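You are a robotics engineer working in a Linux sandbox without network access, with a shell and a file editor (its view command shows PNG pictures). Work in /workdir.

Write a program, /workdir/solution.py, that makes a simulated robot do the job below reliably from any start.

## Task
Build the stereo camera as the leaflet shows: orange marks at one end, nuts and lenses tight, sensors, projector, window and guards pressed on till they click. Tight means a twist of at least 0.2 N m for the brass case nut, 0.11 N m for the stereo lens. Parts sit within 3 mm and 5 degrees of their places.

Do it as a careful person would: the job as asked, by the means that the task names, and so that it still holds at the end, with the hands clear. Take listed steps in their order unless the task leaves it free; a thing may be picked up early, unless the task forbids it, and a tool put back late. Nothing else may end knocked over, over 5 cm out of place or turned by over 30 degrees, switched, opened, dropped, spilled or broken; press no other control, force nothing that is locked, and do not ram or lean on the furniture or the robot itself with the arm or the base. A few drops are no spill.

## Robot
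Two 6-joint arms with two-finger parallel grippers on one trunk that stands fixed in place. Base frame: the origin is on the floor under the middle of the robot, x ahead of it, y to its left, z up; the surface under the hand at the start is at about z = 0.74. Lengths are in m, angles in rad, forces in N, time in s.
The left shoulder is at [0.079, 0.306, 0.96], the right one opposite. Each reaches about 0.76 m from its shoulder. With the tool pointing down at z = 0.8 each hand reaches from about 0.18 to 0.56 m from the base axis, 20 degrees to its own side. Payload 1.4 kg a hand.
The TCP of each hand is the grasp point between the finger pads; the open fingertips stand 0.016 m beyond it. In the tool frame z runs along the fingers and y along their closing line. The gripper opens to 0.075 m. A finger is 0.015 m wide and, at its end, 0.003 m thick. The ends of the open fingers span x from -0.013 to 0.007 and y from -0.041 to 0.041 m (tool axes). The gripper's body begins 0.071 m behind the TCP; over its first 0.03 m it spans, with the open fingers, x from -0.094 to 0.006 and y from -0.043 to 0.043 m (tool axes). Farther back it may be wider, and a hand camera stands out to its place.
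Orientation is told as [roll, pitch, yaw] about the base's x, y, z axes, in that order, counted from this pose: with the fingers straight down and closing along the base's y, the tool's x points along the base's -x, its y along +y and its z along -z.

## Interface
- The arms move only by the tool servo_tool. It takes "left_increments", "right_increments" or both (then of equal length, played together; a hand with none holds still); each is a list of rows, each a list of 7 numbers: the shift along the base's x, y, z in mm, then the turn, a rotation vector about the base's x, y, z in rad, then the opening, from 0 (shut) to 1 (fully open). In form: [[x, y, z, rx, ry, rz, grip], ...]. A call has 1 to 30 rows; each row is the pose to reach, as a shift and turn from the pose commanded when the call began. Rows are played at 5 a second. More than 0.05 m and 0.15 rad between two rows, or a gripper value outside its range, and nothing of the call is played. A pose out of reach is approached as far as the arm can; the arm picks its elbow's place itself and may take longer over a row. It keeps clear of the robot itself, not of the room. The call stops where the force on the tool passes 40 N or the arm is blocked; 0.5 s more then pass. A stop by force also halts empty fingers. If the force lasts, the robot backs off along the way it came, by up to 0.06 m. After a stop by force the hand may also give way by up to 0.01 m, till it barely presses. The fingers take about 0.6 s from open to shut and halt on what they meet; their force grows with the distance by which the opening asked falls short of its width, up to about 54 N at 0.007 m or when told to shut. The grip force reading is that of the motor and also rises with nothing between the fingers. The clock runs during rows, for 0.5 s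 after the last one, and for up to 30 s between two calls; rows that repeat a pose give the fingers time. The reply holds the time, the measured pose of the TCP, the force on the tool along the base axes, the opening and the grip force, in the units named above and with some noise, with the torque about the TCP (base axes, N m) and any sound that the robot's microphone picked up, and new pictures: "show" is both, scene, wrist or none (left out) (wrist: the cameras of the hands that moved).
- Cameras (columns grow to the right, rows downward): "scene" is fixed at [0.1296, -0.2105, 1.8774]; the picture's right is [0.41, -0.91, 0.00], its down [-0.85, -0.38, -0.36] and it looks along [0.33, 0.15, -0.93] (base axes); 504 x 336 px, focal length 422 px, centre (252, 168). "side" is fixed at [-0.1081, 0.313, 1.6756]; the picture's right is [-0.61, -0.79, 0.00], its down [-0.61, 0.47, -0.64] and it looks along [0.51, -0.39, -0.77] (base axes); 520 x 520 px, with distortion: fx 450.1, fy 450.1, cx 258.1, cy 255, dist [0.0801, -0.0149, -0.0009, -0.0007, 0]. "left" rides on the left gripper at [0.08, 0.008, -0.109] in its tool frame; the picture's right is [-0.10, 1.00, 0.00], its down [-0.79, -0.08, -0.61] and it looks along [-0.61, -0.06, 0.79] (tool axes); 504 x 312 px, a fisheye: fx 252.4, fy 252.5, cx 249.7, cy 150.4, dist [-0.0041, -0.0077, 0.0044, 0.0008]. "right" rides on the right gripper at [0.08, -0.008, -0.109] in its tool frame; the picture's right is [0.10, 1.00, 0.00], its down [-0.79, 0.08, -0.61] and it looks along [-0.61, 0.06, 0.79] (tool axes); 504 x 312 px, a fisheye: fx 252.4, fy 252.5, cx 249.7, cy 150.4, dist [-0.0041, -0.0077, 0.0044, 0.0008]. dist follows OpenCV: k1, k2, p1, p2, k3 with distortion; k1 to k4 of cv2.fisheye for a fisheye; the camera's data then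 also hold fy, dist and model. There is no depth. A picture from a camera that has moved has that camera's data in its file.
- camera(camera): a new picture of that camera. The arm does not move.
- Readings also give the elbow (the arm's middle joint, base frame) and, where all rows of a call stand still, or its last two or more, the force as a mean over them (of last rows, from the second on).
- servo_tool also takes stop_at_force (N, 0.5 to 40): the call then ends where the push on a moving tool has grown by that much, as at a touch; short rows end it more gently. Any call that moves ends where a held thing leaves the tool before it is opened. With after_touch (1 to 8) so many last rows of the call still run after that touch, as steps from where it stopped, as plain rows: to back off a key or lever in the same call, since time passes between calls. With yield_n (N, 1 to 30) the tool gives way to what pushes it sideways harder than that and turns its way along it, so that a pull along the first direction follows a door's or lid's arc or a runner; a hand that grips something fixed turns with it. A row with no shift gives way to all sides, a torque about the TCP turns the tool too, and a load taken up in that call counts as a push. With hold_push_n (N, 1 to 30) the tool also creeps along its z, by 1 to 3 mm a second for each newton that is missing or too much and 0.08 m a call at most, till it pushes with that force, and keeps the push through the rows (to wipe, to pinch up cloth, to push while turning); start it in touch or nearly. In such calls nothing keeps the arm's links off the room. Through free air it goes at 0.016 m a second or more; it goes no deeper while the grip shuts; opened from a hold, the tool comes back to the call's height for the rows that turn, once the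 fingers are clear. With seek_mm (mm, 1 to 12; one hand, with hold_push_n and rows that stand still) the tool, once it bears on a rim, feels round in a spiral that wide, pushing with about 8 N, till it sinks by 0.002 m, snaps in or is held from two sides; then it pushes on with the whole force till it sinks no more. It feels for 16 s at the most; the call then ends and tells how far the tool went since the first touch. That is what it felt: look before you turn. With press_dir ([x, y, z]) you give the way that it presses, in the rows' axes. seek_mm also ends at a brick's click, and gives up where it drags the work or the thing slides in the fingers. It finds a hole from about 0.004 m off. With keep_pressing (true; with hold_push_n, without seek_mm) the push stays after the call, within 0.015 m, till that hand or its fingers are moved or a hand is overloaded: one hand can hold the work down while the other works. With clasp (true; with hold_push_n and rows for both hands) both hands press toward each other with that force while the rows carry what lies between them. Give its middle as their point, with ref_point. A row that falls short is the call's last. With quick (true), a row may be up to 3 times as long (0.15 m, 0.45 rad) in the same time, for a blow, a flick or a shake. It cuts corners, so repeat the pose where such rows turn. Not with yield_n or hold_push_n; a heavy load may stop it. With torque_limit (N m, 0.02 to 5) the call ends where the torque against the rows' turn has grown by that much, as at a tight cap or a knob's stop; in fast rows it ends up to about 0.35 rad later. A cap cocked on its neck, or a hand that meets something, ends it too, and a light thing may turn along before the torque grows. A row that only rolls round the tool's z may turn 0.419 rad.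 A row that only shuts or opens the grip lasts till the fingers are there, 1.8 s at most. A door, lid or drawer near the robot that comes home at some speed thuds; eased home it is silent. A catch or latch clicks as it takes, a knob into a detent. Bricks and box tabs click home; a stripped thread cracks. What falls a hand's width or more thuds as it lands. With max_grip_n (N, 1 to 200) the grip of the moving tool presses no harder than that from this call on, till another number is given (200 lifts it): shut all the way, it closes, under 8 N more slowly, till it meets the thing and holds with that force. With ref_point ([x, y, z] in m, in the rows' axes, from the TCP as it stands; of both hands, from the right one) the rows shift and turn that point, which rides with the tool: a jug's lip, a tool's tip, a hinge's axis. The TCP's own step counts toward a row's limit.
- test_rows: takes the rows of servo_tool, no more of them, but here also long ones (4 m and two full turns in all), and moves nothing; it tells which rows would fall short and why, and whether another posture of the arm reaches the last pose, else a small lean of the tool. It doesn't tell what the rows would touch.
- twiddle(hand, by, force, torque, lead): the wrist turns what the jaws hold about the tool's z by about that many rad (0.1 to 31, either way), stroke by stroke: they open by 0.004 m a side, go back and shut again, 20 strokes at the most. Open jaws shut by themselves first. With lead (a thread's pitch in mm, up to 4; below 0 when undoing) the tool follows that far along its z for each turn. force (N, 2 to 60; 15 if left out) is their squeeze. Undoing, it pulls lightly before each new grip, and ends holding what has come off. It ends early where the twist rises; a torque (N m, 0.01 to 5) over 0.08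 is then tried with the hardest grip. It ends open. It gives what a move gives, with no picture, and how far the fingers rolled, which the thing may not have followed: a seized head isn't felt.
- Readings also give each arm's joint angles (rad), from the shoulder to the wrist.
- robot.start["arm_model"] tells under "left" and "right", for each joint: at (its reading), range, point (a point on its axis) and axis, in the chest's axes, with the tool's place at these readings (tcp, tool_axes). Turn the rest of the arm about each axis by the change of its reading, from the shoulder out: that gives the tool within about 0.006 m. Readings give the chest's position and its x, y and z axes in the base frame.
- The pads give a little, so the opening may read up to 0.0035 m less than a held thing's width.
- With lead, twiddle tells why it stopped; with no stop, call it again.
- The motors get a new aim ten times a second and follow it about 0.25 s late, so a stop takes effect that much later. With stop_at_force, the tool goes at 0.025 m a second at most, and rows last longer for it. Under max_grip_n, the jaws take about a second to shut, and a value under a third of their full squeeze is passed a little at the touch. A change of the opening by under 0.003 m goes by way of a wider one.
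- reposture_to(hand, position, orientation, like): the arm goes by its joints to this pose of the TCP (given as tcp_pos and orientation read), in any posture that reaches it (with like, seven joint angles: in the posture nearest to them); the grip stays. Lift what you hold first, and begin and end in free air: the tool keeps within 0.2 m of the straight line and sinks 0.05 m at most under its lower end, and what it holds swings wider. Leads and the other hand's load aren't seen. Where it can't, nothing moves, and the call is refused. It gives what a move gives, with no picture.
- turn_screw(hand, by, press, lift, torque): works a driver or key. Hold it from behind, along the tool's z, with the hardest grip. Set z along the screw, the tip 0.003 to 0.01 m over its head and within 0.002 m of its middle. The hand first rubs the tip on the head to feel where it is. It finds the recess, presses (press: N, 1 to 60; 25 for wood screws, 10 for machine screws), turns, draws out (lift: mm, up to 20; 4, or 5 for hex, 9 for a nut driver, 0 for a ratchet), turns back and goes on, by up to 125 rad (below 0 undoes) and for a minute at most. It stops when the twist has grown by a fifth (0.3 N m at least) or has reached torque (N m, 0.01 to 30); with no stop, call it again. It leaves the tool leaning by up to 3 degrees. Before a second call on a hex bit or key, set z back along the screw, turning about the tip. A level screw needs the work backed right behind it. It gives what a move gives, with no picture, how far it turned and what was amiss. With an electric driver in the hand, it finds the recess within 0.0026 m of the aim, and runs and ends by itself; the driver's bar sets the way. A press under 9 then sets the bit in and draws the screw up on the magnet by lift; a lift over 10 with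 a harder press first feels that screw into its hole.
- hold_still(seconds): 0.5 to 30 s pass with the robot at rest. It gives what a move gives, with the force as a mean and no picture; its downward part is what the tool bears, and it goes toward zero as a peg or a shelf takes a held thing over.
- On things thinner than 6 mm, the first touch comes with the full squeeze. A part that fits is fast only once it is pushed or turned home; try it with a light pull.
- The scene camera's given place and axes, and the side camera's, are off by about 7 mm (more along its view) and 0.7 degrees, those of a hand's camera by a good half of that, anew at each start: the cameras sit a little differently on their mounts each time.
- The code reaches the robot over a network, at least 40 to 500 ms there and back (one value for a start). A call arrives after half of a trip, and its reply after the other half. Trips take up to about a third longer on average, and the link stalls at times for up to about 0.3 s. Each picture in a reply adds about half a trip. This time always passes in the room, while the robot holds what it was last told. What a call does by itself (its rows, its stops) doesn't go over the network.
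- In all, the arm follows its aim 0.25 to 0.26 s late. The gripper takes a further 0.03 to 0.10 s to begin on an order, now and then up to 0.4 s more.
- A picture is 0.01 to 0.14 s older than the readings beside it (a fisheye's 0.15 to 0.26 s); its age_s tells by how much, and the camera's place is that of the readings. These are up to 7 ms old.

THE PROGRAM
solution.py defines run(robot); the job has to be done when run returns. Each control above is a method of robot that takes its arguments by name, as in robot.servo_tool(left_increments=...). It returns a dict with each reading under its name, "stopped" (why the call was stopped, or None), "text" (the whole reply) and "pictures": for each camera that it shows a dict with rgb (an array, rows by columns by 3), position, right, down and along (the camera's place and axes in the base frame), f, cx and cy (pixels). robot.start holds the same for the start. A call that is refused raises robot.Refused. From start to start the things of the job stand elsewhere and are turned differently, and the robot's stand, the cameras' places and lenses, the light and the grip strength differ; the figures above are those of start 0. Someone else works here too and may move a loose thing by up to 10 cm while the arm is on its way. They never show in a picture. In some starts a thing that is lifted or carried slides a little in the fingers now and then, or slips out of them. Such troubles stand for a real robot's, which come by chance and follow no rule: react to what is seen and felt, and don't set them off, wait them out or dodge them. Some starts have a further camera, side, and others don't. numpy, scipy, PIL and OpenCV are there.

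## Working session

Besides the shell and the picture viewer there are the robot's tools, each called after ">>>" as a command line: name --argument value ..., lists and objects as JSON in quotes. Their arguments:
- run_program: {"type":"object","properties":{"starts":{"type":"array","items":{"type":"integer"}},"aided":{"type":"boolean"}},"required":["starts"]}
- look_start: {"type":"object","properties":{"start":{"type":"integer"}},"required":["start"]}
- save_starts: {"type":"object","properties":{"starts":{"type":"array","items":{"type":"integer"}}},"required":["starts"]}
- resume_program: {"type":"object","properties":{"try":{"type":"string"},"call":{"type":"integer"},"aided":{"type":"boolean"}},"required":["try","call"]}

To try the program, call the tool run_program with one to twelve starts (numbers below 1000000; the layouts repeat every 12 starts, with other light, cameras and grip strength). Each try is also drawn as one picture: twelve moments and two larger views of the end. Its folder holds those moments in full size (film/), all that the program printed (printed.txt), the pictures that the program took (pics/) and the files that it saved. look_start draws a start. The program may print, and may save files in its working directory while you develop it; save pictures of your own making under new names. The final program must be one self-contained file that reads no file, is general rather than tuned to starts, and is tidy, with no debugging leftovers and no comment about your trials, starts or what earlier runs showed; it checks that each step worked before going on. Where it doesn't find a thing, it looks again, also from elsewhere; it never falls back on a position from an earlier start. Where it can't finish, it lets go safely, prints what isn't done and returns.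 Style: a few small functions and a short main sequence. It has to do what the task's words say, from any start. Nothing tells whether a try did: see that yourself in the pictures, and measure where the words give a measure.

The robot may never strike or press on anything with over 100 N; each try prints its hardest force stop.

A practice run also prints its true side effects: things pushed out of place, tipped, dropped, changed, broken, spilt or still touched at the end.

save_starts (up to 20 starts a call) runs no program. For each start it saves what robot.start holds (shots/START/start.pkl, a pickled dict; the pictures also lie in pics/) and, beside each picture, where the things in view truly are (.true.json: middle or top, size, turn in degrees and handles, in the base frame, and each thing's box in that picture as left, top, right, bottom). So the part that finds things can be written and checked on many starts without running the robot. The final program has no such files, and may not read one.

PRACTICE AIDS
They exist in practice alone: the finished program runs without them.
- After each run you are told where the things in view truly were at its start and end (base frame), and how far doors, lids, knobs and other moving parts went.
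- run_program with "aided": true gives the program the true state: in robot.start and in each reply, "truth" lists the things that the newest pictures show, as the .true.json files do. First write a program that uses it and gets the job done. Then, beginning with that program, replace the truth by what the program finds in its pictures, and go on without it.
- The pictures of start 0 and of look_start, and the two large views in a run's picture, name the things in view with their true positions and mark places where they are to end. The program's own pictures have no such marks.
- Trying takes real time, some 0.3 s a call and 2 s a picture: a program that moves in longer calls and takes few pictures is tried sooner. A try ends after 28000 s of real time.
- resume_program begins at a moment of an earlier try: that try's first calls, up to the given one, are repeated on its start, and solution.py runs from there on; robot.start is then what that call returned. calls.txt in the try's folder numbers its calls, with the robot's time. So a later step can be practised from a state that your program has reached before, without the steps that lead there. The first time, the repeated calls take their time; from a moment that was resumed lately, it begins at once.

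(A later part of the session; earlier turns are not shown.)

```bash
cd /workdir; cat dev/src/c_vision.py dev/src/d_belief.py
```

```text
# ---------------------------------------------------------------- pictures

# Edge points of a model, their pixels and normals, the colour step across them, and whether that may be reversed.
Edges = collections.namedtuple("Edges", "points pixels normals contrast either_way")


class Picture:
    """One picture with its lens, and a mask of where the hand's own fingers are in the way."""

    def __init__(self, data, camera):
        self.rgb, self.camera, self.lens = data["rgb"], camera, data.get("dist")
        self.fisheye = data.get("model") == "fisheye"
        self.focal, self.centre = np.array([data["f"], data.get("fy", data["f"])]), np.array([data["cx"], data["cy"]])
        self.light = cv2.GaussianBlur((self.rgb / np.float32(160)) ** 2, (0, 0), 0.6)
        self.hidden = np.zeros(self.rgb.shape[:2], np.uint8)

    def _spread(self, value):
        """The lens's radial distortion at an angle (fisheye) or a radius."""
        k, square = self.lens, value ** 2
        if k is None:
            return 1.0
        return 1 + square * (k[0] + square * (k[1] + square * (k[2] + square * k[3] if self.fisheye else k[4])))

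    def project(self, points):
        """Pixels of points that are given in the camera's frame."""
        radius = np.hypot(points[..., :1], points[..., 1:2]) + 1e-12
        angle = np.arctan2(radius, points[..., 2:])
        value = angle if self.fisheye else np.tan(np.minimum(angle, 1.0))
        return points[..., :2] / radius * value * self._spread(value) * self.focal + self.centre

    def rays(self, pixels):
        flat = (np.asarray(pixels, float) - self.centre) / self.focal
        value = radius = np.linalg.norm(flat, axis=-1, keepdims=True) + 1e-12
        for _ in range(5):
            value = radius / self._spread(value)
        angle = value if self.fisheye else np.arctan(value)
        return np.concatenate([flat / radius * np.sin(angle), np.cos(angle)], -1)

    def hide_fingers(self, opening):
        tool = inverse(self.camera.local)
        for outline in on_both_fingers(np.vstack([FINGER, FINGER_ROOT]), opening):
            ring = np.linspace(outline, np.roll(outline, 1, 0), 6).reshape(-1, 3)
            cv2.fillConvexPoly(self.hidden, cv2.convexHull(self.project(apply(tool, ring)).round().astype(np.int32)), 1)
        self.hidden[235:, 130:370] = 1
        self.hidden = cv2.dilate(self.hidden, np.ones((5, 5)))

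    def shows(self, pixels):
        rows, columns = self.hidden.shape
        x, y = pixels.round().astype(int).T
        inside = (x > 3) & (x < columns - 4) & (y > 3) & (y < rows - 4)
        return inside & (self.hidden[y * inside, x * inside] == 0)

    def normals(self, T, points, directions):
        pixels = self.project(apply(T, points))
        along = self.project(apply(T, points + directions * 1e-4)) - pixels
        return pixels, along[:, ::-1] * [-1, 1] / (np.linalg.norm(along, axis=1, keepdims=True) + 1e-12)

    def sensitivity(self, T, points):
        """The points' pixels, and how these move with a small motion of the thing at T."""
        pixels = self.project(apply(T, points))
        return pixels, np.stack([self.project(apply(T @ twist(e * 1e-5), points)) - pixels for e in np.eye(6)], -1) / 1e-5

    def find_edges(self, edges, reach):
        """Along each normal, the offset and strength of the nearest step of the expected colour."""
        steps = np.arange(-reach - 1, reach + 1.01, 0.5)
        places = (edges.pixels[:, None] + steps[:, None] * edges.normals[:, None]).astype(np.float32)
        profile = cv2.remap(self.light, places, None, cv2.INTER_CUBIC, borderMode=cv2.BORDER_REPLICATE)
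        profile = 80 * (profile * edges.contrast[:, None] / np.sqrt(np.abs(profile.mean((1, 2), keepdims=True)) + 0.02)).sum(2)
        slope, steps = profile[:, 2:] - profile[:, :-2], steps[2:-2]
        slope[edges.either_way] = np.abs(slope[edges.either_way])
        before, here, after = slope[:, :-2], slope[:, 1:-1], slope[:, 2:]
        merit = np.where((here >= before) & (here > after) & (here > 4), np.sqrt(np.abs(here)) * np.exp(-(steps / reach) ** 2), 0)
        best = np.arange(len(merit)), merit.argmax(1)
        fraction = (before - after)[best] / np.minimum((before - 2 * here + after)[best], -1e-6)
        return steps[best[1]] + np.clip(fraction / 4, -0.5, 0.5), here[best] * (merit[best] > 0)

    def search(self, edges, reach, turns):
        """The edges' pixels after the shift and turn that lay them best on the picture."""
        _, pixels, normals, contrast, either_way = edges
        smooth = cv2.GaussianBlur(self.rgb.astype(np.float32), (0, 0), 1.2)
        gradient = np.stack([cv2.Sobel(smooth, -1, 1, 0, scale=1 / 8), cv2.Sobel(smooth, -1, 0, 1, scale=1 / 8)], 2)
        gradient[self.hidden > 0] = 0
        some = np.linspace(0, len(pixels) - 1, min(len(pixels), 200)).astype(int)
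        grid = np.arange(-reach, reach + 0.1, 2)
        shifts, middle = np.stack(np.meshgrid(grid, grid), -1).reshape(-1, 1, 2), pixels.mean(0)
        best_score, best = -1, pixels
        for turn in turns:
            R = rotation(UP * turn)[:2, :2]
            turned, across = (pixels - middle) @ R.T + middle, normals[some] @ R.T
            x, y = np.moveaxis((turned[some] + shifts).round().astype(int).clip(0, np.array(smooth.shape[1::-1]) - 1), -1, 0)
            gx, gy = np.einsum("snkc,nc->ksn", gradient[y, x], contrast[some].astype(np.float32))
            edge = gx * across[:, 0] + gy * across[:, 1]
            edge = np.maximum(np.where(either_way[some], np.abs(edge), edge) - np.abs(gx * across[:, 1] - gy * across[:, 0]), 0)
            scores = (edge / (edge + 6)).mean(1)
            if scores.max() > best_score:
                best_score, best = scores.max(), turned + shifts[scores.argmax()]
        return best


def visible_edges(picture, model, T, others):
    """The model's edges that show with some contrast when it is at T in the camera's frame."""
    eye = inverse(T)[:3, 3]
    points, directions, owners = model.edges(eye)
    pixels, normals = picture.normals(T, points, directions)
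    points, directions, pixels, normals, owners = (a[picture.shows(pixels)] for a in (points, directions, pixels, normals, owners))
    rays = picture.rays(pixels + np.array([-0.15, 0.15, -1.6, 1.6])[:, None, None] * normals).reshape(-1, 3) @ T[:3, :3]
    depth, shape, on_side, colour = model.cast(eye, rays)
    for other, relative in others:
        other_depth, _, _, other_colour = other.cast(apply(relative, eye), rays @ relative[:3, :3].T)
        nearer = other_depth < depth
        depth[nearer], shape[nearer], on_side[nearer], colour[nearer] = other_depth[nearer], -1, False, other_colour[nearer]
    depth, shape, on_side, colour = (a.reshape(4, len(points), *a.shape[1:]) for a in (depth, shape, on_side, colour))
    step = colour[1] - colour[0]
    size = np.linalg.norm(step, axis=1)
    keep = ((size > 30) & (shape[:2] == owners).any(0)
            & (depth[:2].min(0) > np.linalg.norm(points - eye, axis=1) - 2 * MM - 4 * MM * directions[:, 2])
            & (np.linalg.norm(colour[2:] - colour[:2], axis=2).max(0) < 0.45 * size))
    hue = step[keep] - 0.5 * step[keep].mean(1, keepdims=True)
    return Edges(points[keep], pixels[keep], normals[keep], hue / np.linalg.norm(hue, axis=1, keepdims=True), size[keep] < 100)


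def finger_edges(picture, opening, T):
    """The same for the two dark fingers of the hand that carries the camera."""
    counts = [10, 10, 8, 8, 3, 4, 6, 8, 10]
    outline = np.vstack([np.linspace(a, b, n + 2)[1:-1] for a, b, n in zip(FINGER, FINGER[1:], counts)])
    directions = on_both_fingers(np.repeat(np.diff(FINGER, axis=0), counts, 0), 0) * [[[1]], [[-1]]]
    points = on_both_fingers(outline, opening).reshape(-1, 3)
    pixels, normals = picture.normals(T, points, directions.reshape(-1, 3))
    return Edges(points, pixels, normals, np.full(points.shape, 3 ** -0.5), np.zeros(len(points), bool))


class Match:
    """Lays a thing's edges on a picture, starting from an expected pose in the camera with this covariance."""

    def __init__(self, picture, edges_at, expected, covariance):
        self.picture, self.edges_at, self.expected, self.prior = picture, edges_at, expected, np.linalg.inv(covariance)
        self.T, self.count, self.score = expected, 0, 0.0
        edges = edges_at(expected)
        points, pixels = edges[:2]
        self.in_view = len(points)
        if self.in_view < 12:
            return
        motion = picture.sensitivity(expected, points)[1]
        doubt, twisting = (np.sqrt(np.einsum("nki,ij,nkj->n", m, covariance, m).mean()) for m in (motion, motion - motion.mean(0)))
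        if doubt > 2.5:
            turn = min(0.1, 1.5 * twisting / np.linalg.norm(pixels.std(0)))
            turns = np.linspace(-turn, turn, 1 + 2 * min(3, int(turn * pixels.std(0).max() / 1.5))) * (turn * pixels.std(0).max() > 1.5)
            self._shift_onto(points, picture.search(edges, min(2 * round(doubt + 1), 40), turns))
        for reach in (4, 3, 2, 1.5, 1.5)[0 if doubt > 2.5 else 1:]:
            self._snap(reach)
        if doubt > 2.5 and self.score < 0.85 and self.in_view > 150:
            first = vars(self).copy()
            for reach in (8, 6, 4, 3, 2, 1.5, 1.5):
                self._snap(reach)
            if self.count < 1.15 * first["count"] or self.score < first["score"] + 0.08:
                vars(self).update(first)

    def _solve(self, motion, misses, weights):
        self.information, pull = (motion.T * weights) @ motion, (motion.T * weights) @ misses
        step = np.linalg.solve(self.information + self.prior, pull - self.prior @ untwist(inverse(self.expected) @ self.T))
        self.T, self.pull = self.T @ twist(step), pull - self.information @ step

    def _shift_onto(self, points, targets):
        for _ in range(2):
            pixels, motion = self.picture.sensitivity(self.T, points)
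            self._solve(motion.reshape(-1, 6), (targets - pixels).ravel(), 2 / len(points))

    def _snap(self, reach):
        edges = self.edges_at(self.T)
        points, pixels, normals = edges[:3]
        if len(points) < 12:
            self.count, self.score = 0, 0.0
            return
        offsets, strength = self.picture.find_edges(edges, reach)
        targets = pixels + offsets[:, None] * normals
        for _ in range(3):
            pixels, motion = self.picture.sensitivity(self.T, points)
            misses = ((targets - pixels) * normals).sum(1)
            weights = 4 * strength / (strength + 10) / (1 + (misses / (0.3 * reach)) ** 2) ** (1 if reach > 2 else 2)
            self._solve((motion * normals[:, :, None]).sum(1), misses, weights)
        self.pixels, self.agrees = pixels, (strength > 0) & (np.abs(misses) < 0.8)
        self.points = points[self.agrees]
        self.count, self.score = self.agrees.sum(), self.agrees.mean()


# ---------------------------------------------------------------- what is believed, and how surely

def spread(shift, turn, frame=np.eye(4)):
    """The covariance of a pose, from deviations in mm and mrad along and about the axes of a frame."""
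    root = adjoint(frame) * np.r_[np.broadcast_to(shift, 3), np.broadcast_to(turn, 3)] * MM
    return root @ root.T


def on_table(shift, turn, T):
    """The same for a thing that can only slide and turn on the table."""
    return spread([shift, shift, 0.05], [0.2, 0.2, turn], pose(T[:3, :3].T, np.zeros(3)))


class Belief:
    """One Kalman filter over the arms' errors and the poses of the cameras and things."""

    def __init__(self):
        self.members, self.covariance = [], np.zeros((0, 0))

    def add(self, member, doubt):
        size = len(self.covariance)
        self.members.append(member)
        self.covariance = block_diag(self.covariance, doubt)
        return np.arange(size, len(self.covariance))

    def remove(self, member):
        self.members.remove(member)
        self.covariance = np.delete(np.delete(self.covariance, member.span, 0), member.span, 1)
        for other in self.members:
            other.span = other.span - len(member.span) * (other.span > member.span[0])

    def loosen(self, span, doubt):
        self.covariance[np.ix_(span, span)] += doubt

    def rewrite(self, span, rows):
        """Makes these errors the given linear function of all errors."""
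        self.covariance[span] = rows @ self.covariance
        self.covariance[:, span] = self.covariance @ rows.T

    def learn(self, rows, information, evidence):
        """Takes in a measurement of rows @ errors, given in information form."""
        linked = self.covariance @ rows.T
        gain = linked @ np.linalg.inv(np.eye(len(rows)) + information @ rows @ linked)
        self.covariance -= gain @ information @ linked.T
        self.covariance = (self.covariance + self.covariance.T) / 2
        for member in self.members:
            member.correct(gain[member.span] @ evidence)

    def rows(self, frame):
        """How the errors move a frame, as a small motion in the base frame."""
        rows = np.zeros((6, len(self.covariance)))
        while frame is not None:
            rows[:, frame.span] = frame.sensitivity()
            frame = frame.parent
        return rows

    def relative_rows(self, frame, seen_from):
        return adjoint(inverse(frame.pose)) @ (self.rows(frame) - self.rows(seen_from))


class Thing:
    """A frame that stands on the table (no parent) or rides on a hand or on another thing."""

    def __init__(self, belief, kind, parent, local, doubt):
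        self.belief, self.kind, self.model, self.parent, self.local = belief, kind, MODELS.get(kind), parent, local
        self.span, self.fast, self.looks = belief.add(self, doubt), kind == "plate", 0

    @property
    def pose(self):
        return self.local if self.parent is None else self.parent.pose @ self.local

    @property
    def position(self):
        return self.pose[:3, 3]

    @property
    def quarters(self):
        """By how many quarter turns the thing has fallen over."""
        return round(lean_of(self.pose) / (math.pi / 2))

    @property
    def slack(self):
        """How the thing may have moved unnoticed: nudged on the table, slid between the pads, or not down on its seat."""
        if self.fast or not self.model:
            return spread(0, 0)
        if self.parent is None:
            return on_table(3, 30, self.pose)
        if isinstance(self.parent, Linkage):
            return spread([4, 0.2, 4], [5, 100, 5], inverse(self.local) @ upright(PAD))
        return spread([2, 2, 3], 2 / max(self.model.radius, 0.03))

    def sensitivity(self):
        return adjoint(self.pose)

    def correct(self, error):
        self.local = self.local @ twist(error)

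    def loosen(self, doubt):
        self.belief.loosen(self.span, doubt)

    def put(self, parent, local, doubt):
        """Forgets where the thing was."""
        self.belief.rewrite(self.span, np.zeros((6, len(self.belief.covariance))))
        self.parent, self.local, self.looks = parent, local, 0
        self.loosen(doubt)

    def hand_to(self, parent):
        """From now on the thing rides on this parent, from where it is."""
        self.belief.rewrite(self.span, self.belief.relative_rows(self, parent))
        self.parent, self.local = parent, self.pose if parent is None else inverse(parent.pose) @ self.pose


class Linkage:
    """Where an arm's tool truly is. Each joint has an offset, sag, backlash, give under load and a drifting rest,
    and the whole arm sits a little twisted on its shoulder."""

    parent = None
    USUAL_POSTURE = np.array([0, 1.2, 1.0, 0.7, 1.57, 0])
    DRIFT = spread(0.7, 2.5)

    def __init__(self, belief, hand, joints):
        self.belief, self.hand, self.joints = belief, hand, joints
        self.errors, self.last_way, self.strain = np.zeros((6, 6)), np.zeros(6), np.zeros(6)
        self.errors[3] = -0.06
        self.span = belief.add(self, block_diag(spread([20, 30, 30], 45), spread([2, 5, 5], 6), spread([2, 1, 1], 2),
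                                                spread(40, 40), self.DRIFT, spread(10, 20)))
        self.correct(np.zeros(36))

    def _factors(self, joints, strain):
        return 1, joints - self.USUAL_POSTURE, self.last_way, strain, 1

    def _joint_error(self, joints, strain=0):
        return sum(error * factor for error, factor in zip(self.errors, self._factors(joints, strain)))

    def correct(self, error):
        self.errors = self.errors + error.reshape(6, 6)
        mount = upright(shoulder(self.hand))
        self.base = mount @ twist(self.errors[5]) @ inverse(mount)
        tool, self.motions = forward(self.hand, self.joints + self._joint_error(self.joints, self.strain))
        self.pose = self.base @ tool

    def sensitivity(self):
        motions = adjoint(self.base) @ self.motions
        return np.hstack([motions * factor for factor in self._factors(self.joints, self.strain)]
                         + [adjoint(self.base @ upright(shoulder(self.hand)))])

    def read(self, joints, strain):
        change, self.joints, self.strain = joints - self.joints, joints, strain
        self.last_way = np.clip(self.last_way + change / 0.004, -1, 1)
        kept, span = math.exp(-np.linalg.norm(change) / 0.6), self.span[24:30]
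        self.belief.rewrite(span, kept * np.eye(len(self.belief.covariance))[span])
        self.belief.loosen(span, self.DRIFT * (1 - kept ** 2))
        self.errors[4] *= kept
        self.correct(np.zeros(36))

    def doubt(self):
        self.belief.loosen(self.span[24:30], 16 * self.DRIFT)

    def joints_for(self, T):
        """The readings at which the tool truly has one or many poses."""
        joints = backward(self.hand, inverse(self.base) @ T)
        return joints - self._joint_error(joints)


def overlap(camera, a, b):
    """Whether two things may cover each other in the camera's view."""
    views = [t.model.middle_at(t.pose) - camera.position for t in (a, b)]
    distances = np.linalg.norm(views, axis=1)
    widths = np.arcsin(np.minimum(1, np.array([a.model.radius, b.model.radius]) / distances))
    return math.acos(np.clip(views[0] @ views[1] / distances.prod(), -1, 1)) < widths.sum()


def picture_bias(match, factor):
    """Covariance of the error that blur and an imperfect model leave in a fitted pose; the factor is for its depth and turn."""
    middle, sizes = match.points.mean(0), 3 * match.points.std(0) + MM
    eye = inverse(match.T)[:3, 3] - middle
    pixel = np.linalg.norm(eye) / match.picture.focal[0]
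    turns = 0.3 * factor * pixel / np.maximum(np.roll(sizes, 1), np.roll(sizes, 2))
    covariance = np.diag(np.r_[np.full(3, 0.2 * pixel), turns] ** 2)
    covariance[:3, :3] += np.outer(eye, eye) * turns.min() ** 2
    return adjoint(upright(middle)) @ covariance @ adjoint(upright(middle)).T


def believe(match, thing, bias=None):
    """Takes a match in. Where it is too far off for the belief, the thing is taken to have moved within its slack."""
    belief, camera = thing.belief, match.picture.camera
    rows, miss = belief.relative_rows(thing, camera), untwist(inverse(thing.pose) @ camera.pose @ match.T)

    def weighed(factor):
        error = (picture_bias(match, factor) if bias is None else bias) + np.eye(6) * (0.05 * np.linalg.norm(miss[:3])) ** 2
        damping = np.linalg.inv(np.eye(6) + match.information @ error)
        return damping @ match.information, damping @ (match.pull + match.information @ miss)

    in_hand = thing.parent is camera.parent and thing.kind not in LONG_KINDS  # its picture, and so its error, is always the same
    information, evidence = weighed(3 if in_hand else 1)
    expected = rows @ belief.covariance @ rows.T + 1e-12 * np.eye(6)
    unmoved, moved = (evidence @ np.linalg.solve(np.linalg.inv(doubt) + information, evidence) for doubt in (expected, expected + thing.slack))
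    thing.looks += 1
    if moved - unmoved > 20:
        thing.loosen(thing.slack)
        thing.looks = 1
    belief.learn(rows, *weighed(3 * thing.looks if in_hand else 1))


def recognise(picture, thing, things):
    """Looks for a thing where it is believed to be, and learns from it. Returns how well it shows, or None if it is out of view."""
    belief, world = thing.belief, thing.pose
    T, rows = inverse(picture.camera.pose) @ world, belief.relative_rows(thing, picture.camera)
    others = [(other.model, inverse(other.pose) @ world) for other in things
              if other is not thing and overlap(picture.camera, thing, other)]
    covariance = 3 * rows @ belief.covariance @ rows.T + spread(0.3, 2) + thing.slack
    match = Match(picture, lambda at: visible_edges(picture, thing.model, at, others), T, covariance)
    if match.in_view < 20:
        return None
    if match.score < 0.55 or match.count < 18:
        return 0
    believe(match, thing)
    return match.score
```

```bash
cd /workdir; cat dev/src/e_arm.py dev/src/e_find.py
```

```text
# ---------------------------------------------------------------- moving an arm

STIFFNESS = np.array([80, 80, 80, 10, 10, 10])  # of the joints, N m per rad
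FRICTION = np.array([3, 8, 8, 8, 5, 5]) * MM  # how far each joint may rest off its command, rad
WEIGHTS = {"shell": 3.0, "board": 0.5}


def read_pose(reply, hand):
    R = Rotation.from_euler("xyz", reply[hand + "_orientation"]).as_matrix()
    return pose(R @ TOOL_DOWN, reply[hand + "_tcp_pos"])


def read_joints(reply, hand):
    fine = backward(hand, read_pose(reply, hand))
    coarse = np.delete(reply[hand + "_joint angles"], 2)
    return fine if np.abs(fine - coarse).max() < 0.01 else coarse


def camera_pose(data):
    U, _, V = np.linalg.svd(np.array([data["right"], data["down"], data["along"]], float).T)
    return pose(U @ V, data["position"])


def straight(A, B, shift=0.03, turn=0.12):
    """Poses from just after A to B, no farther apart than the given shift and turn."""
    step = difference(A, B)
    count = math.ceil(max(np.linalg.norm(step[:3]) / shift, np.linalg.norm(step[3:]) / turn, 1))
    return [stepped(A, step * k / count) for k in range(1, count + 1)]


def downward(point, force):
    """A downward force at a point, as force and moment about the base's origin."""
    return np.r_[-force * UP, np.cross(point, -force * UP)]


def stance_of(hand, T):
    """A tool pose as x, y, z, yaw and tilt."""
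    reach = bearing(hand, T[:3, 3])
    yaw = reach + wrapped(math.atan2(-T[0, 1], T[1, 1]) - reach)
    return np.r_[T[:3, 3], yaw, math.atan2(T[0, 2] * math.cos(yaw) + T[1, 2] * math.sin(yaw), -T[2, 2])]


def pose_of(stance):
    return tool_pose(stance[..., :3], stance[..., 3], stance[..., 4])


class Arm(Linkage):
    """An arm with its hand camera. Poses are true ones unless they are called commands."""

    def __init__(self, robot, belief, hand):
        super().__init__(belief, hand, read_joints(robot.start, hand))
        self.robot, self.opening, self.held, self.held_width = robot, FULL_OPENING, None, 0.0
        self.adrift = self.calibrated = self.clicked = False
        self.mishaps = []
        self.command = read_pose(robot.start, hand)
        self.take(robot.start)
        mount = inverse(self.reading) @ camera_pose(robot.start["pictures"][hand])
        self.camera = Thing(belief, "camera", self, mount, spread([2.5, 2.5, 5], 5))
        self.fingers = Thing(belief, "fingers", self, np.eye(4), spread(0, 0))

    def take(self, reply):
        hand, self.reply = self.hand, reply
        self.reading, self.width = read_pose(reply, hand), reply[hand + "_gripper_width"]
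        joints = read_joints(reply, hand)
        self.lag = backward(hand, self.command) - joints
        self.read(joints, self.lag - np.clip(self.lag, -FRICTION, FRICTION))

    def command_for(self, T, push=0.0, torque=0.0):
        """The command that holds the tool and its load at T, pushing down and twisting about the vertical."""
        joints, load = self.joints_for(T), downward(apply(T, PAD), push) + np.r_[0, 0, 0, torque * UP]
        if self.held:
            load -= downward((T @ self.held.local)[:3, 3], WEIGHTS.get(self.held.kind, 0.25))
        return forward(self.hand, joints + load @ forward(self.hand, joints)[1] / STIFFNESS)[0]

    def play(self, commands, look=False, **options):
        """Plays commands, kept within the joints' ranges, and goes no further after a stop."""
        rows = [self.command]
        for command in commands:
            command = forward(self.hand, np.clip(backward(self.hand, command), JOINT_LOW, JOINT_HIGH))[0]
            rows += straight(rows[-1], command, 0.045, 0.42 if options.get("quick") else 0.14)
        for first in range(1, len(rows), 30):
            steps = [difference(self.command, row) * [1000, 1000, 1000, 1, 1, 1] for row in rows[first:first + 30]]
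            reply = self.robot.servo_tool(
                **{self.hand + "_increments": [[*step.tolist(), self.opening / FULL_OPENING] for step in steps]},
                show="wrist" if look and first + 30 >= len(rows) else "none", **options)
            cut_short = bool(reply["stopped"]) or "out of reach" in reply["text"]
            self.command = read_pose(reply, self.hand) if cut_short else rows[first:first + 30][-1]
            self.take(reply)
            self.adrift |= cut_short
            self.clicked |= "snap" in (reply.get("heard") or "")
            if self.held and self.width < self.held_width - 5 * MM:
                kind, self.held = self.held.kind, None
                raise Slipped(f"the {kind} slipped out of the fingers")
            if cut_short:
                break

    def find_command(self):
        """After a stop the command is known only roughly. Shaken free of friction, the arm shows where it is."""
        joints = backward(self.hand, self.command)
        self.play([forward(self.hand, joints + size * FRICTION)[0] for size in np.repeat([-2, 1.5, -1, 0.5, 0], 2)])
        self.command, self.adrift = self.command_for(self.pose), False

    def follow(self, poses, rest=0, push=0.0, **options):
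        commands = [self.command_for(T, push) for T in poses]
        self.play(commands + commands[-1:] * rest, **options)

    def glide(self, T, speed=0.1, rest=0, push=0.0, **options):
        goal = self.command_for(T, push)
        self.play(straight(self.command, goal, speed / 5) + [goal] * rest, **options)

    def nudge(self, step, speed=0.05, rest=1, **options):
        """Changes the command by a step, so that how far the soft joints lag behind it doesn't matter."""
        goal = stepped(self.command, step)
        self.play(straight(self.command, goal, speed / 5) + [goal] * rest, **options)

    def settle(self, goal, tolerance, tries=4, points=PAD[None]):
        """Edges up to a pose until these points of the tool are, sideways, within the tolerance of their places."""
        for _ in range(tries):
            misses = apply(goal(), points) - apply(self.pose, points)
            caught = np.linalg.norm(difference(self.command_for(self.pose), self.command)[:3]) > 0.018
            if caught or np.abs(misses * [1, 1, 0.3]).max() < tolerance:
                break
            self.nudge(np.r_[misses.mean(0) * [0.7, 0.7, 0.3], difference(self.pose, goal())[3:] * [0.3, 0.3, 0.6]])

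    def hold(self, thing, taking, leaving):
        """The jaws have closed on a thing and squared it up. By its symmetry, it counts as held in the leaving way."""
        pad = upright(PAD)
        slide = untwist(inverse(self.pose @ pad) @ thing.pose @ taking @ pad) * [1, 0, 1, 0, 1, 0]
        local = pad @ twist(slide) @ inverse(leaving @ pad)
        thing.put(self, local, spread([1, 0.2, 1], [8, 25, 8], inverse(local) @ pad))
        self.held, self.held_width = thing, self.width

    def set_opening(self, opening, rest=1, **options):
        self.opening = float(np.clip(opening, 0, FULL_OPENING))
        self.play([self.command] * rest, **options)

    def picture(self):
        shots = self.reply.get("pictures") or {}
        data = shots[self.hand] if self.hand in shots else self.robot.camera(camera=self.hand)["pictures"][self.hand]
        return Picture(data, self.camera)

    def calibrate_camera(self):
        """Finds how the camera sits on its mount from where the open fingers show."""
        picture, rows = self.picture(), self.belief.relative_rows(self.fingers, self.camera)
        match = Match(picture, lambda T: finger_edges(picture, self.width, T), inverse(self.camera.local),
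                      2 * rows @ self.belief.covariance @ rows.T)
        self.calibrated = match.score > 0.7
        if self.calibrated:
            believe(match, self.fingers, spread(0.1, 1))


# ---------------------------------------------------------------- finding things anew

WORK_AREA = np.array([[0.16, -0.66], [0.82, 0.66]])
LEAST_QUALITY = {"plate": 0.4, "shell": 0.5, "board": 0.5, "sensor": 0.75, "projector": 0.65, "spacer": 0.42, "nut": 0.5,
                 "window": 0.75, "lens": 0.78, "guard": 0.55}
Sighting = collections.namedtuple("Sighting", "quality kind pose")


def restings(fallen):
    """The ways in which small things can rest; only those of the given kinds may have fallen over."""
    for kind, model in MODELS.items():
        for quarters in range(0 if kind in LONG_KINDS else 1 if kind not in fallen else 2 if kind == "spacer" else 3):
            yaws = range(0, 360, 15) if quarters == 1 else [0, 22, 45, 67] if kind == "sensor" else [0]
            yield from ((kind, model.resting(quarters, math.radians(yaw))) for yaw in yaws)


def correlate(image, template):
    return cv2.matchTemplate(image.astype(np.float32), template.astype(np.float32), cv2.TM_CCORR)


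def explained(seen, valid, drawn, least_shown):
    """For each place of a drawing on an image, which share of the image's difference from the table it explains."""
    weight = (drawn ** 2).sum(-1)
    around = cv2.dilate((weight > 0).astype(np.uint8), np.ones((9, 9)))
    drawn = cv2.GaussianBlur(drawn, (0, 0), 0.8)
    shown = correlate(valid, (drawn ** 2).sum(-1))
    agreement = np.maximum(correlate(seen, drawn), 0)
    gain = np.clip(agreement / (np.abs(shown) + 1), 0.8, 1.25)
    share = gain * (2 * agreement - gain * shown) / (correlate((seen ** 2).sum(-1), around) + 0.02 * weight.sum() + 1)
    return np.where(correlate(valid, weight) > least_shown * weight.sum(), share, -1)


class TableView:
    """A picture as its difference from the bare table, with the light evened out."""

    def __init__(self, picture):
        self.picture, self.camera, self.valid = picture, picture.camera.pose, picture.hidden == 0
        rows, columns = picture.hidden.shape
        self.rays = picture.rays(np.stack(np.meshgrid(np.arange(columns), np.arange(rows)), -1)) @ self.camera[:3, :3].T
        spots = self.spots(self.rays, 0)
        self.near = ((spots > WORK_AREA[0]) & (spots < WORK_AREA[1])).all(-1) & (self.rays[..., 2] < -0.55) & self.valid
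        rgb = cv2.GaussianBlur(picture.rgb.astype(np.float32), (0, 0), 0.6) + 1
        table = np.median(rgb[self.near], axis=0) if self.near.any() else np.array(TABLE_GREY)
        for tolerance, blur in ((0.3, 30), (0.2, 15), (0.12, 10)):
            alike = (np.abs(rgb / table - 1).max(-1, keepdims=True) < tolerance) * np.ones(3, np.float32)
            table = (cv2.GaussianBlur(rgb * alike, (0, 0), blur) + 0.01 * table) / (cv2.GaussianBlur(alike, (0, 0), blur) + 0.01)
        self.seen = (np.minimum(rgb / table, 1.35) - 1) * TABLE_GREY * self.valid[..., None]

    def spots(self, rays, height):
        """Where rays meet the level plane at this height over the table."""
        return self.camera[:2, 3] + rays[..., :2] * (TABLE_Z + height - self.camera[2, 3]) / np.minimum(rays[..., 2:], -1e-6)

    def pixels(self, T, points):
        return self.picture.project(apply(inverse(self.camera) @ T, points))

    def share_shown(self, model, T):
        pixels = self.pixels(T, model.outline)
        x, y = pixels[self.picture.shows(pixels)].round().astype(int).T
        return (self.near & self.valid)[y, x].sum() / len(pixels)

    def leave_out(self, model, T):
        mask = np.zeros(self.valid.shape, np.uint8)
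        cv2.fillConvexPoly(mask, cv2.convexHull(self.pixels(T, model.outline).round().astype(np.int32)), 1)
        self.valid &= cv2.dilate(mask, np.ones((5, 5))) == 0
        self.seen[~self.valid] = 0

    def fit_small(self, kind, resting, pixel, reach):
        """The best place near a pixel for a small thing, which rests as given over the table's origin."""
        model = MODELS[kind]
        middle = model.middle_at(resting)
        T = shifted(resting, np.r_[self.spots(self.rays[pixel[::-1]], middle[2]) - middle[:2], TABLE_Z])
        outline = self.pixels(T, model.outline)
        (x0, y0), (x1, y1) = (outline.min(0) - 4).astype(int), (outline.max(0) + 6).astype(int)
        rays = self.picture.rays(np.stack(np.meshgrid(np.arange(x0, x1), np.arange(y0, y1)), -1)) @ self.camera[:3, :3].T
        _, shape, on_side, colour = model.cast(apply(inverse(T), self.camera[:3, 3]), rays.reshape(-1, 3) @ T[:3, :3])
        light = np.where(on_side, 1.3, 0.7) if abs(T[2, 2]) < 0.5 else 1
        drawn = colour * np.where(shape < 0, 1, light)[:, None] - TABLE_GREY
        crop = np.float32([[1, 0, reach - x0], [0, 1, reach - y0]]), (x1 - x0 + 2 * reach, y1 - y0 + 2 * reach)
        seen, valid = (cv2.warpAffine(image.astype(np.float32), *crop) for image in (self.seen, self.valid))
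        shares = explained(seen, valid, drawn.reshape(rays.shape), 0.85)
        y, x = np.array(np.unravel_index(shares.argmax(), shares.shape)) - reach
        moved = self.spots(self.picture.rays([pixel, np.add(pixel, [x, y])]) @ self.camera[:3, :3].T, middle[2])
        return Sighting(shares.max(), kind, shifted(T, np.r_[moved[1] - moved[0], 0]))

    def small_sightings(self, fallen):
        """For each spot that stands out from its surroundings, the small thing that fits there best."""
        strength = np.linalg.norm(self.seen, axis=2).astype(np.float32)
        size = 0.01 * self.picture.focal[0] / (self.camera[2, 3] - TABLE_Z)
        spot = cv2.GaussianBlur(strength, (0, 0), 0.6 * size) - cv2.GaussianBlur(strength, (0, 0), 1.8 * size)
        peaks = (spot == cv2.dilate(spot, np.ones((int(2 * size) | 1,) * 2))) & (spot > 5) & self.near & self.valid
        return [max((self.fit_small(*resting, (x, y), int(1.5 * size)) for resting in restings(fallen)), key=lambda s: s.quality)
                for y, x in np.argwhere(peaks)]

    def long_sighting(self, kind, step=0.004):
        """The best place and turn for a long thing, sought in the picture as seen from straight above."""
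        model, spots = MODELS[kind], self.spots(self.rays[self.near], 0)
        half = int(model.radius / step) + 5
        grid = np.stack(np.meshgrid(*map(np.arange, spots.min(0) - half * step, spots.max(0) + half * step, [step] * 2), indexing="ij"), -1)
        top = upright(UP * (TABLE_Z + model.heights[model.half[:, 0] > 0.1, 1].max()))
        pixels = self.pixels(top, np.dstack([grid, np.zeros(grid.shape[:2])])).astype(np.float32)
        valid = cv2.remap((self.near & self.valid).astype(np.float32), pixels, None, cv2.INTER_NEAREST)
        seen = cv2.remap(self.seen.astype(np.float32), pixels, None, cv2.INTER_LINEAR) * valid[..., None]
        rays = np.stack(np.meshgrid(*[np.arange(-half, half + 1) * step] * 2, [-5], indexing="ij"), -1).reshape(-1, 3)
        drawn = (model.cast(5 * UP, rays)[3] - TABLE_GREY).reshape(2 * half + 1, -1, 3)
        sightings = []
        for yaw in range(0, 360, 6):
            turned = cv2.warpAffine(drawn, cv2.getRotationMatrix2D((half, half), yaw, 1), drawn.shape[:2])
            shares = explained(seen, valid, turned, 0.75)
            place = grid[half:, half:][np.unravel_index(shares.argmax(), shares.shape)]
            sightings.append(Sighting(shares.max(), kind, upright([*place, TABLE_Z], math.radians(yaw))))
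        return max(sightings, key=lambda sighting: sighting.quality)

    def shows_mark(self, model, T):
        """Whether the orange mark is seen where it should be, which tells the thing's two ends apart."""
        mark = (model.colour == ORANGE).all(1).argmax()
        pixels = self.pixels(T, [[model.middle[mark, 0], y * MM, model.heights[mark, 1]] for y in range(-16, 17, 4)])
        x, y = pixels[self.picture.shows(pixels)].round().astype(int).T
        return (self.seen[y, x, 0] - self.seen[y, x, 2] > 80).sum() > 3

    def confirm(self, sighting):
        """The match of the sighted thing's edges, or None where the picture doesn't bear the sighting out."""
        model, long = MODELS[sighting.kind], sighting.kind in LONG_KINDS
        if sighting.quality < LEAST_QUALITY[sighting.kind]:
            return None
        match = Match(self.picture, lambda at: visible_edges(self.picture, model, at, []), inverse(self.camera) @ sighting.pose,
                      spread([6, 6, 10], 40) if long else spread(2, 30) + on_table(0, 100, sighting.pose))
        return match if match.score > 0.72 and (not long or self.shows_mark(model, self.camera @ match.T)) else None
```

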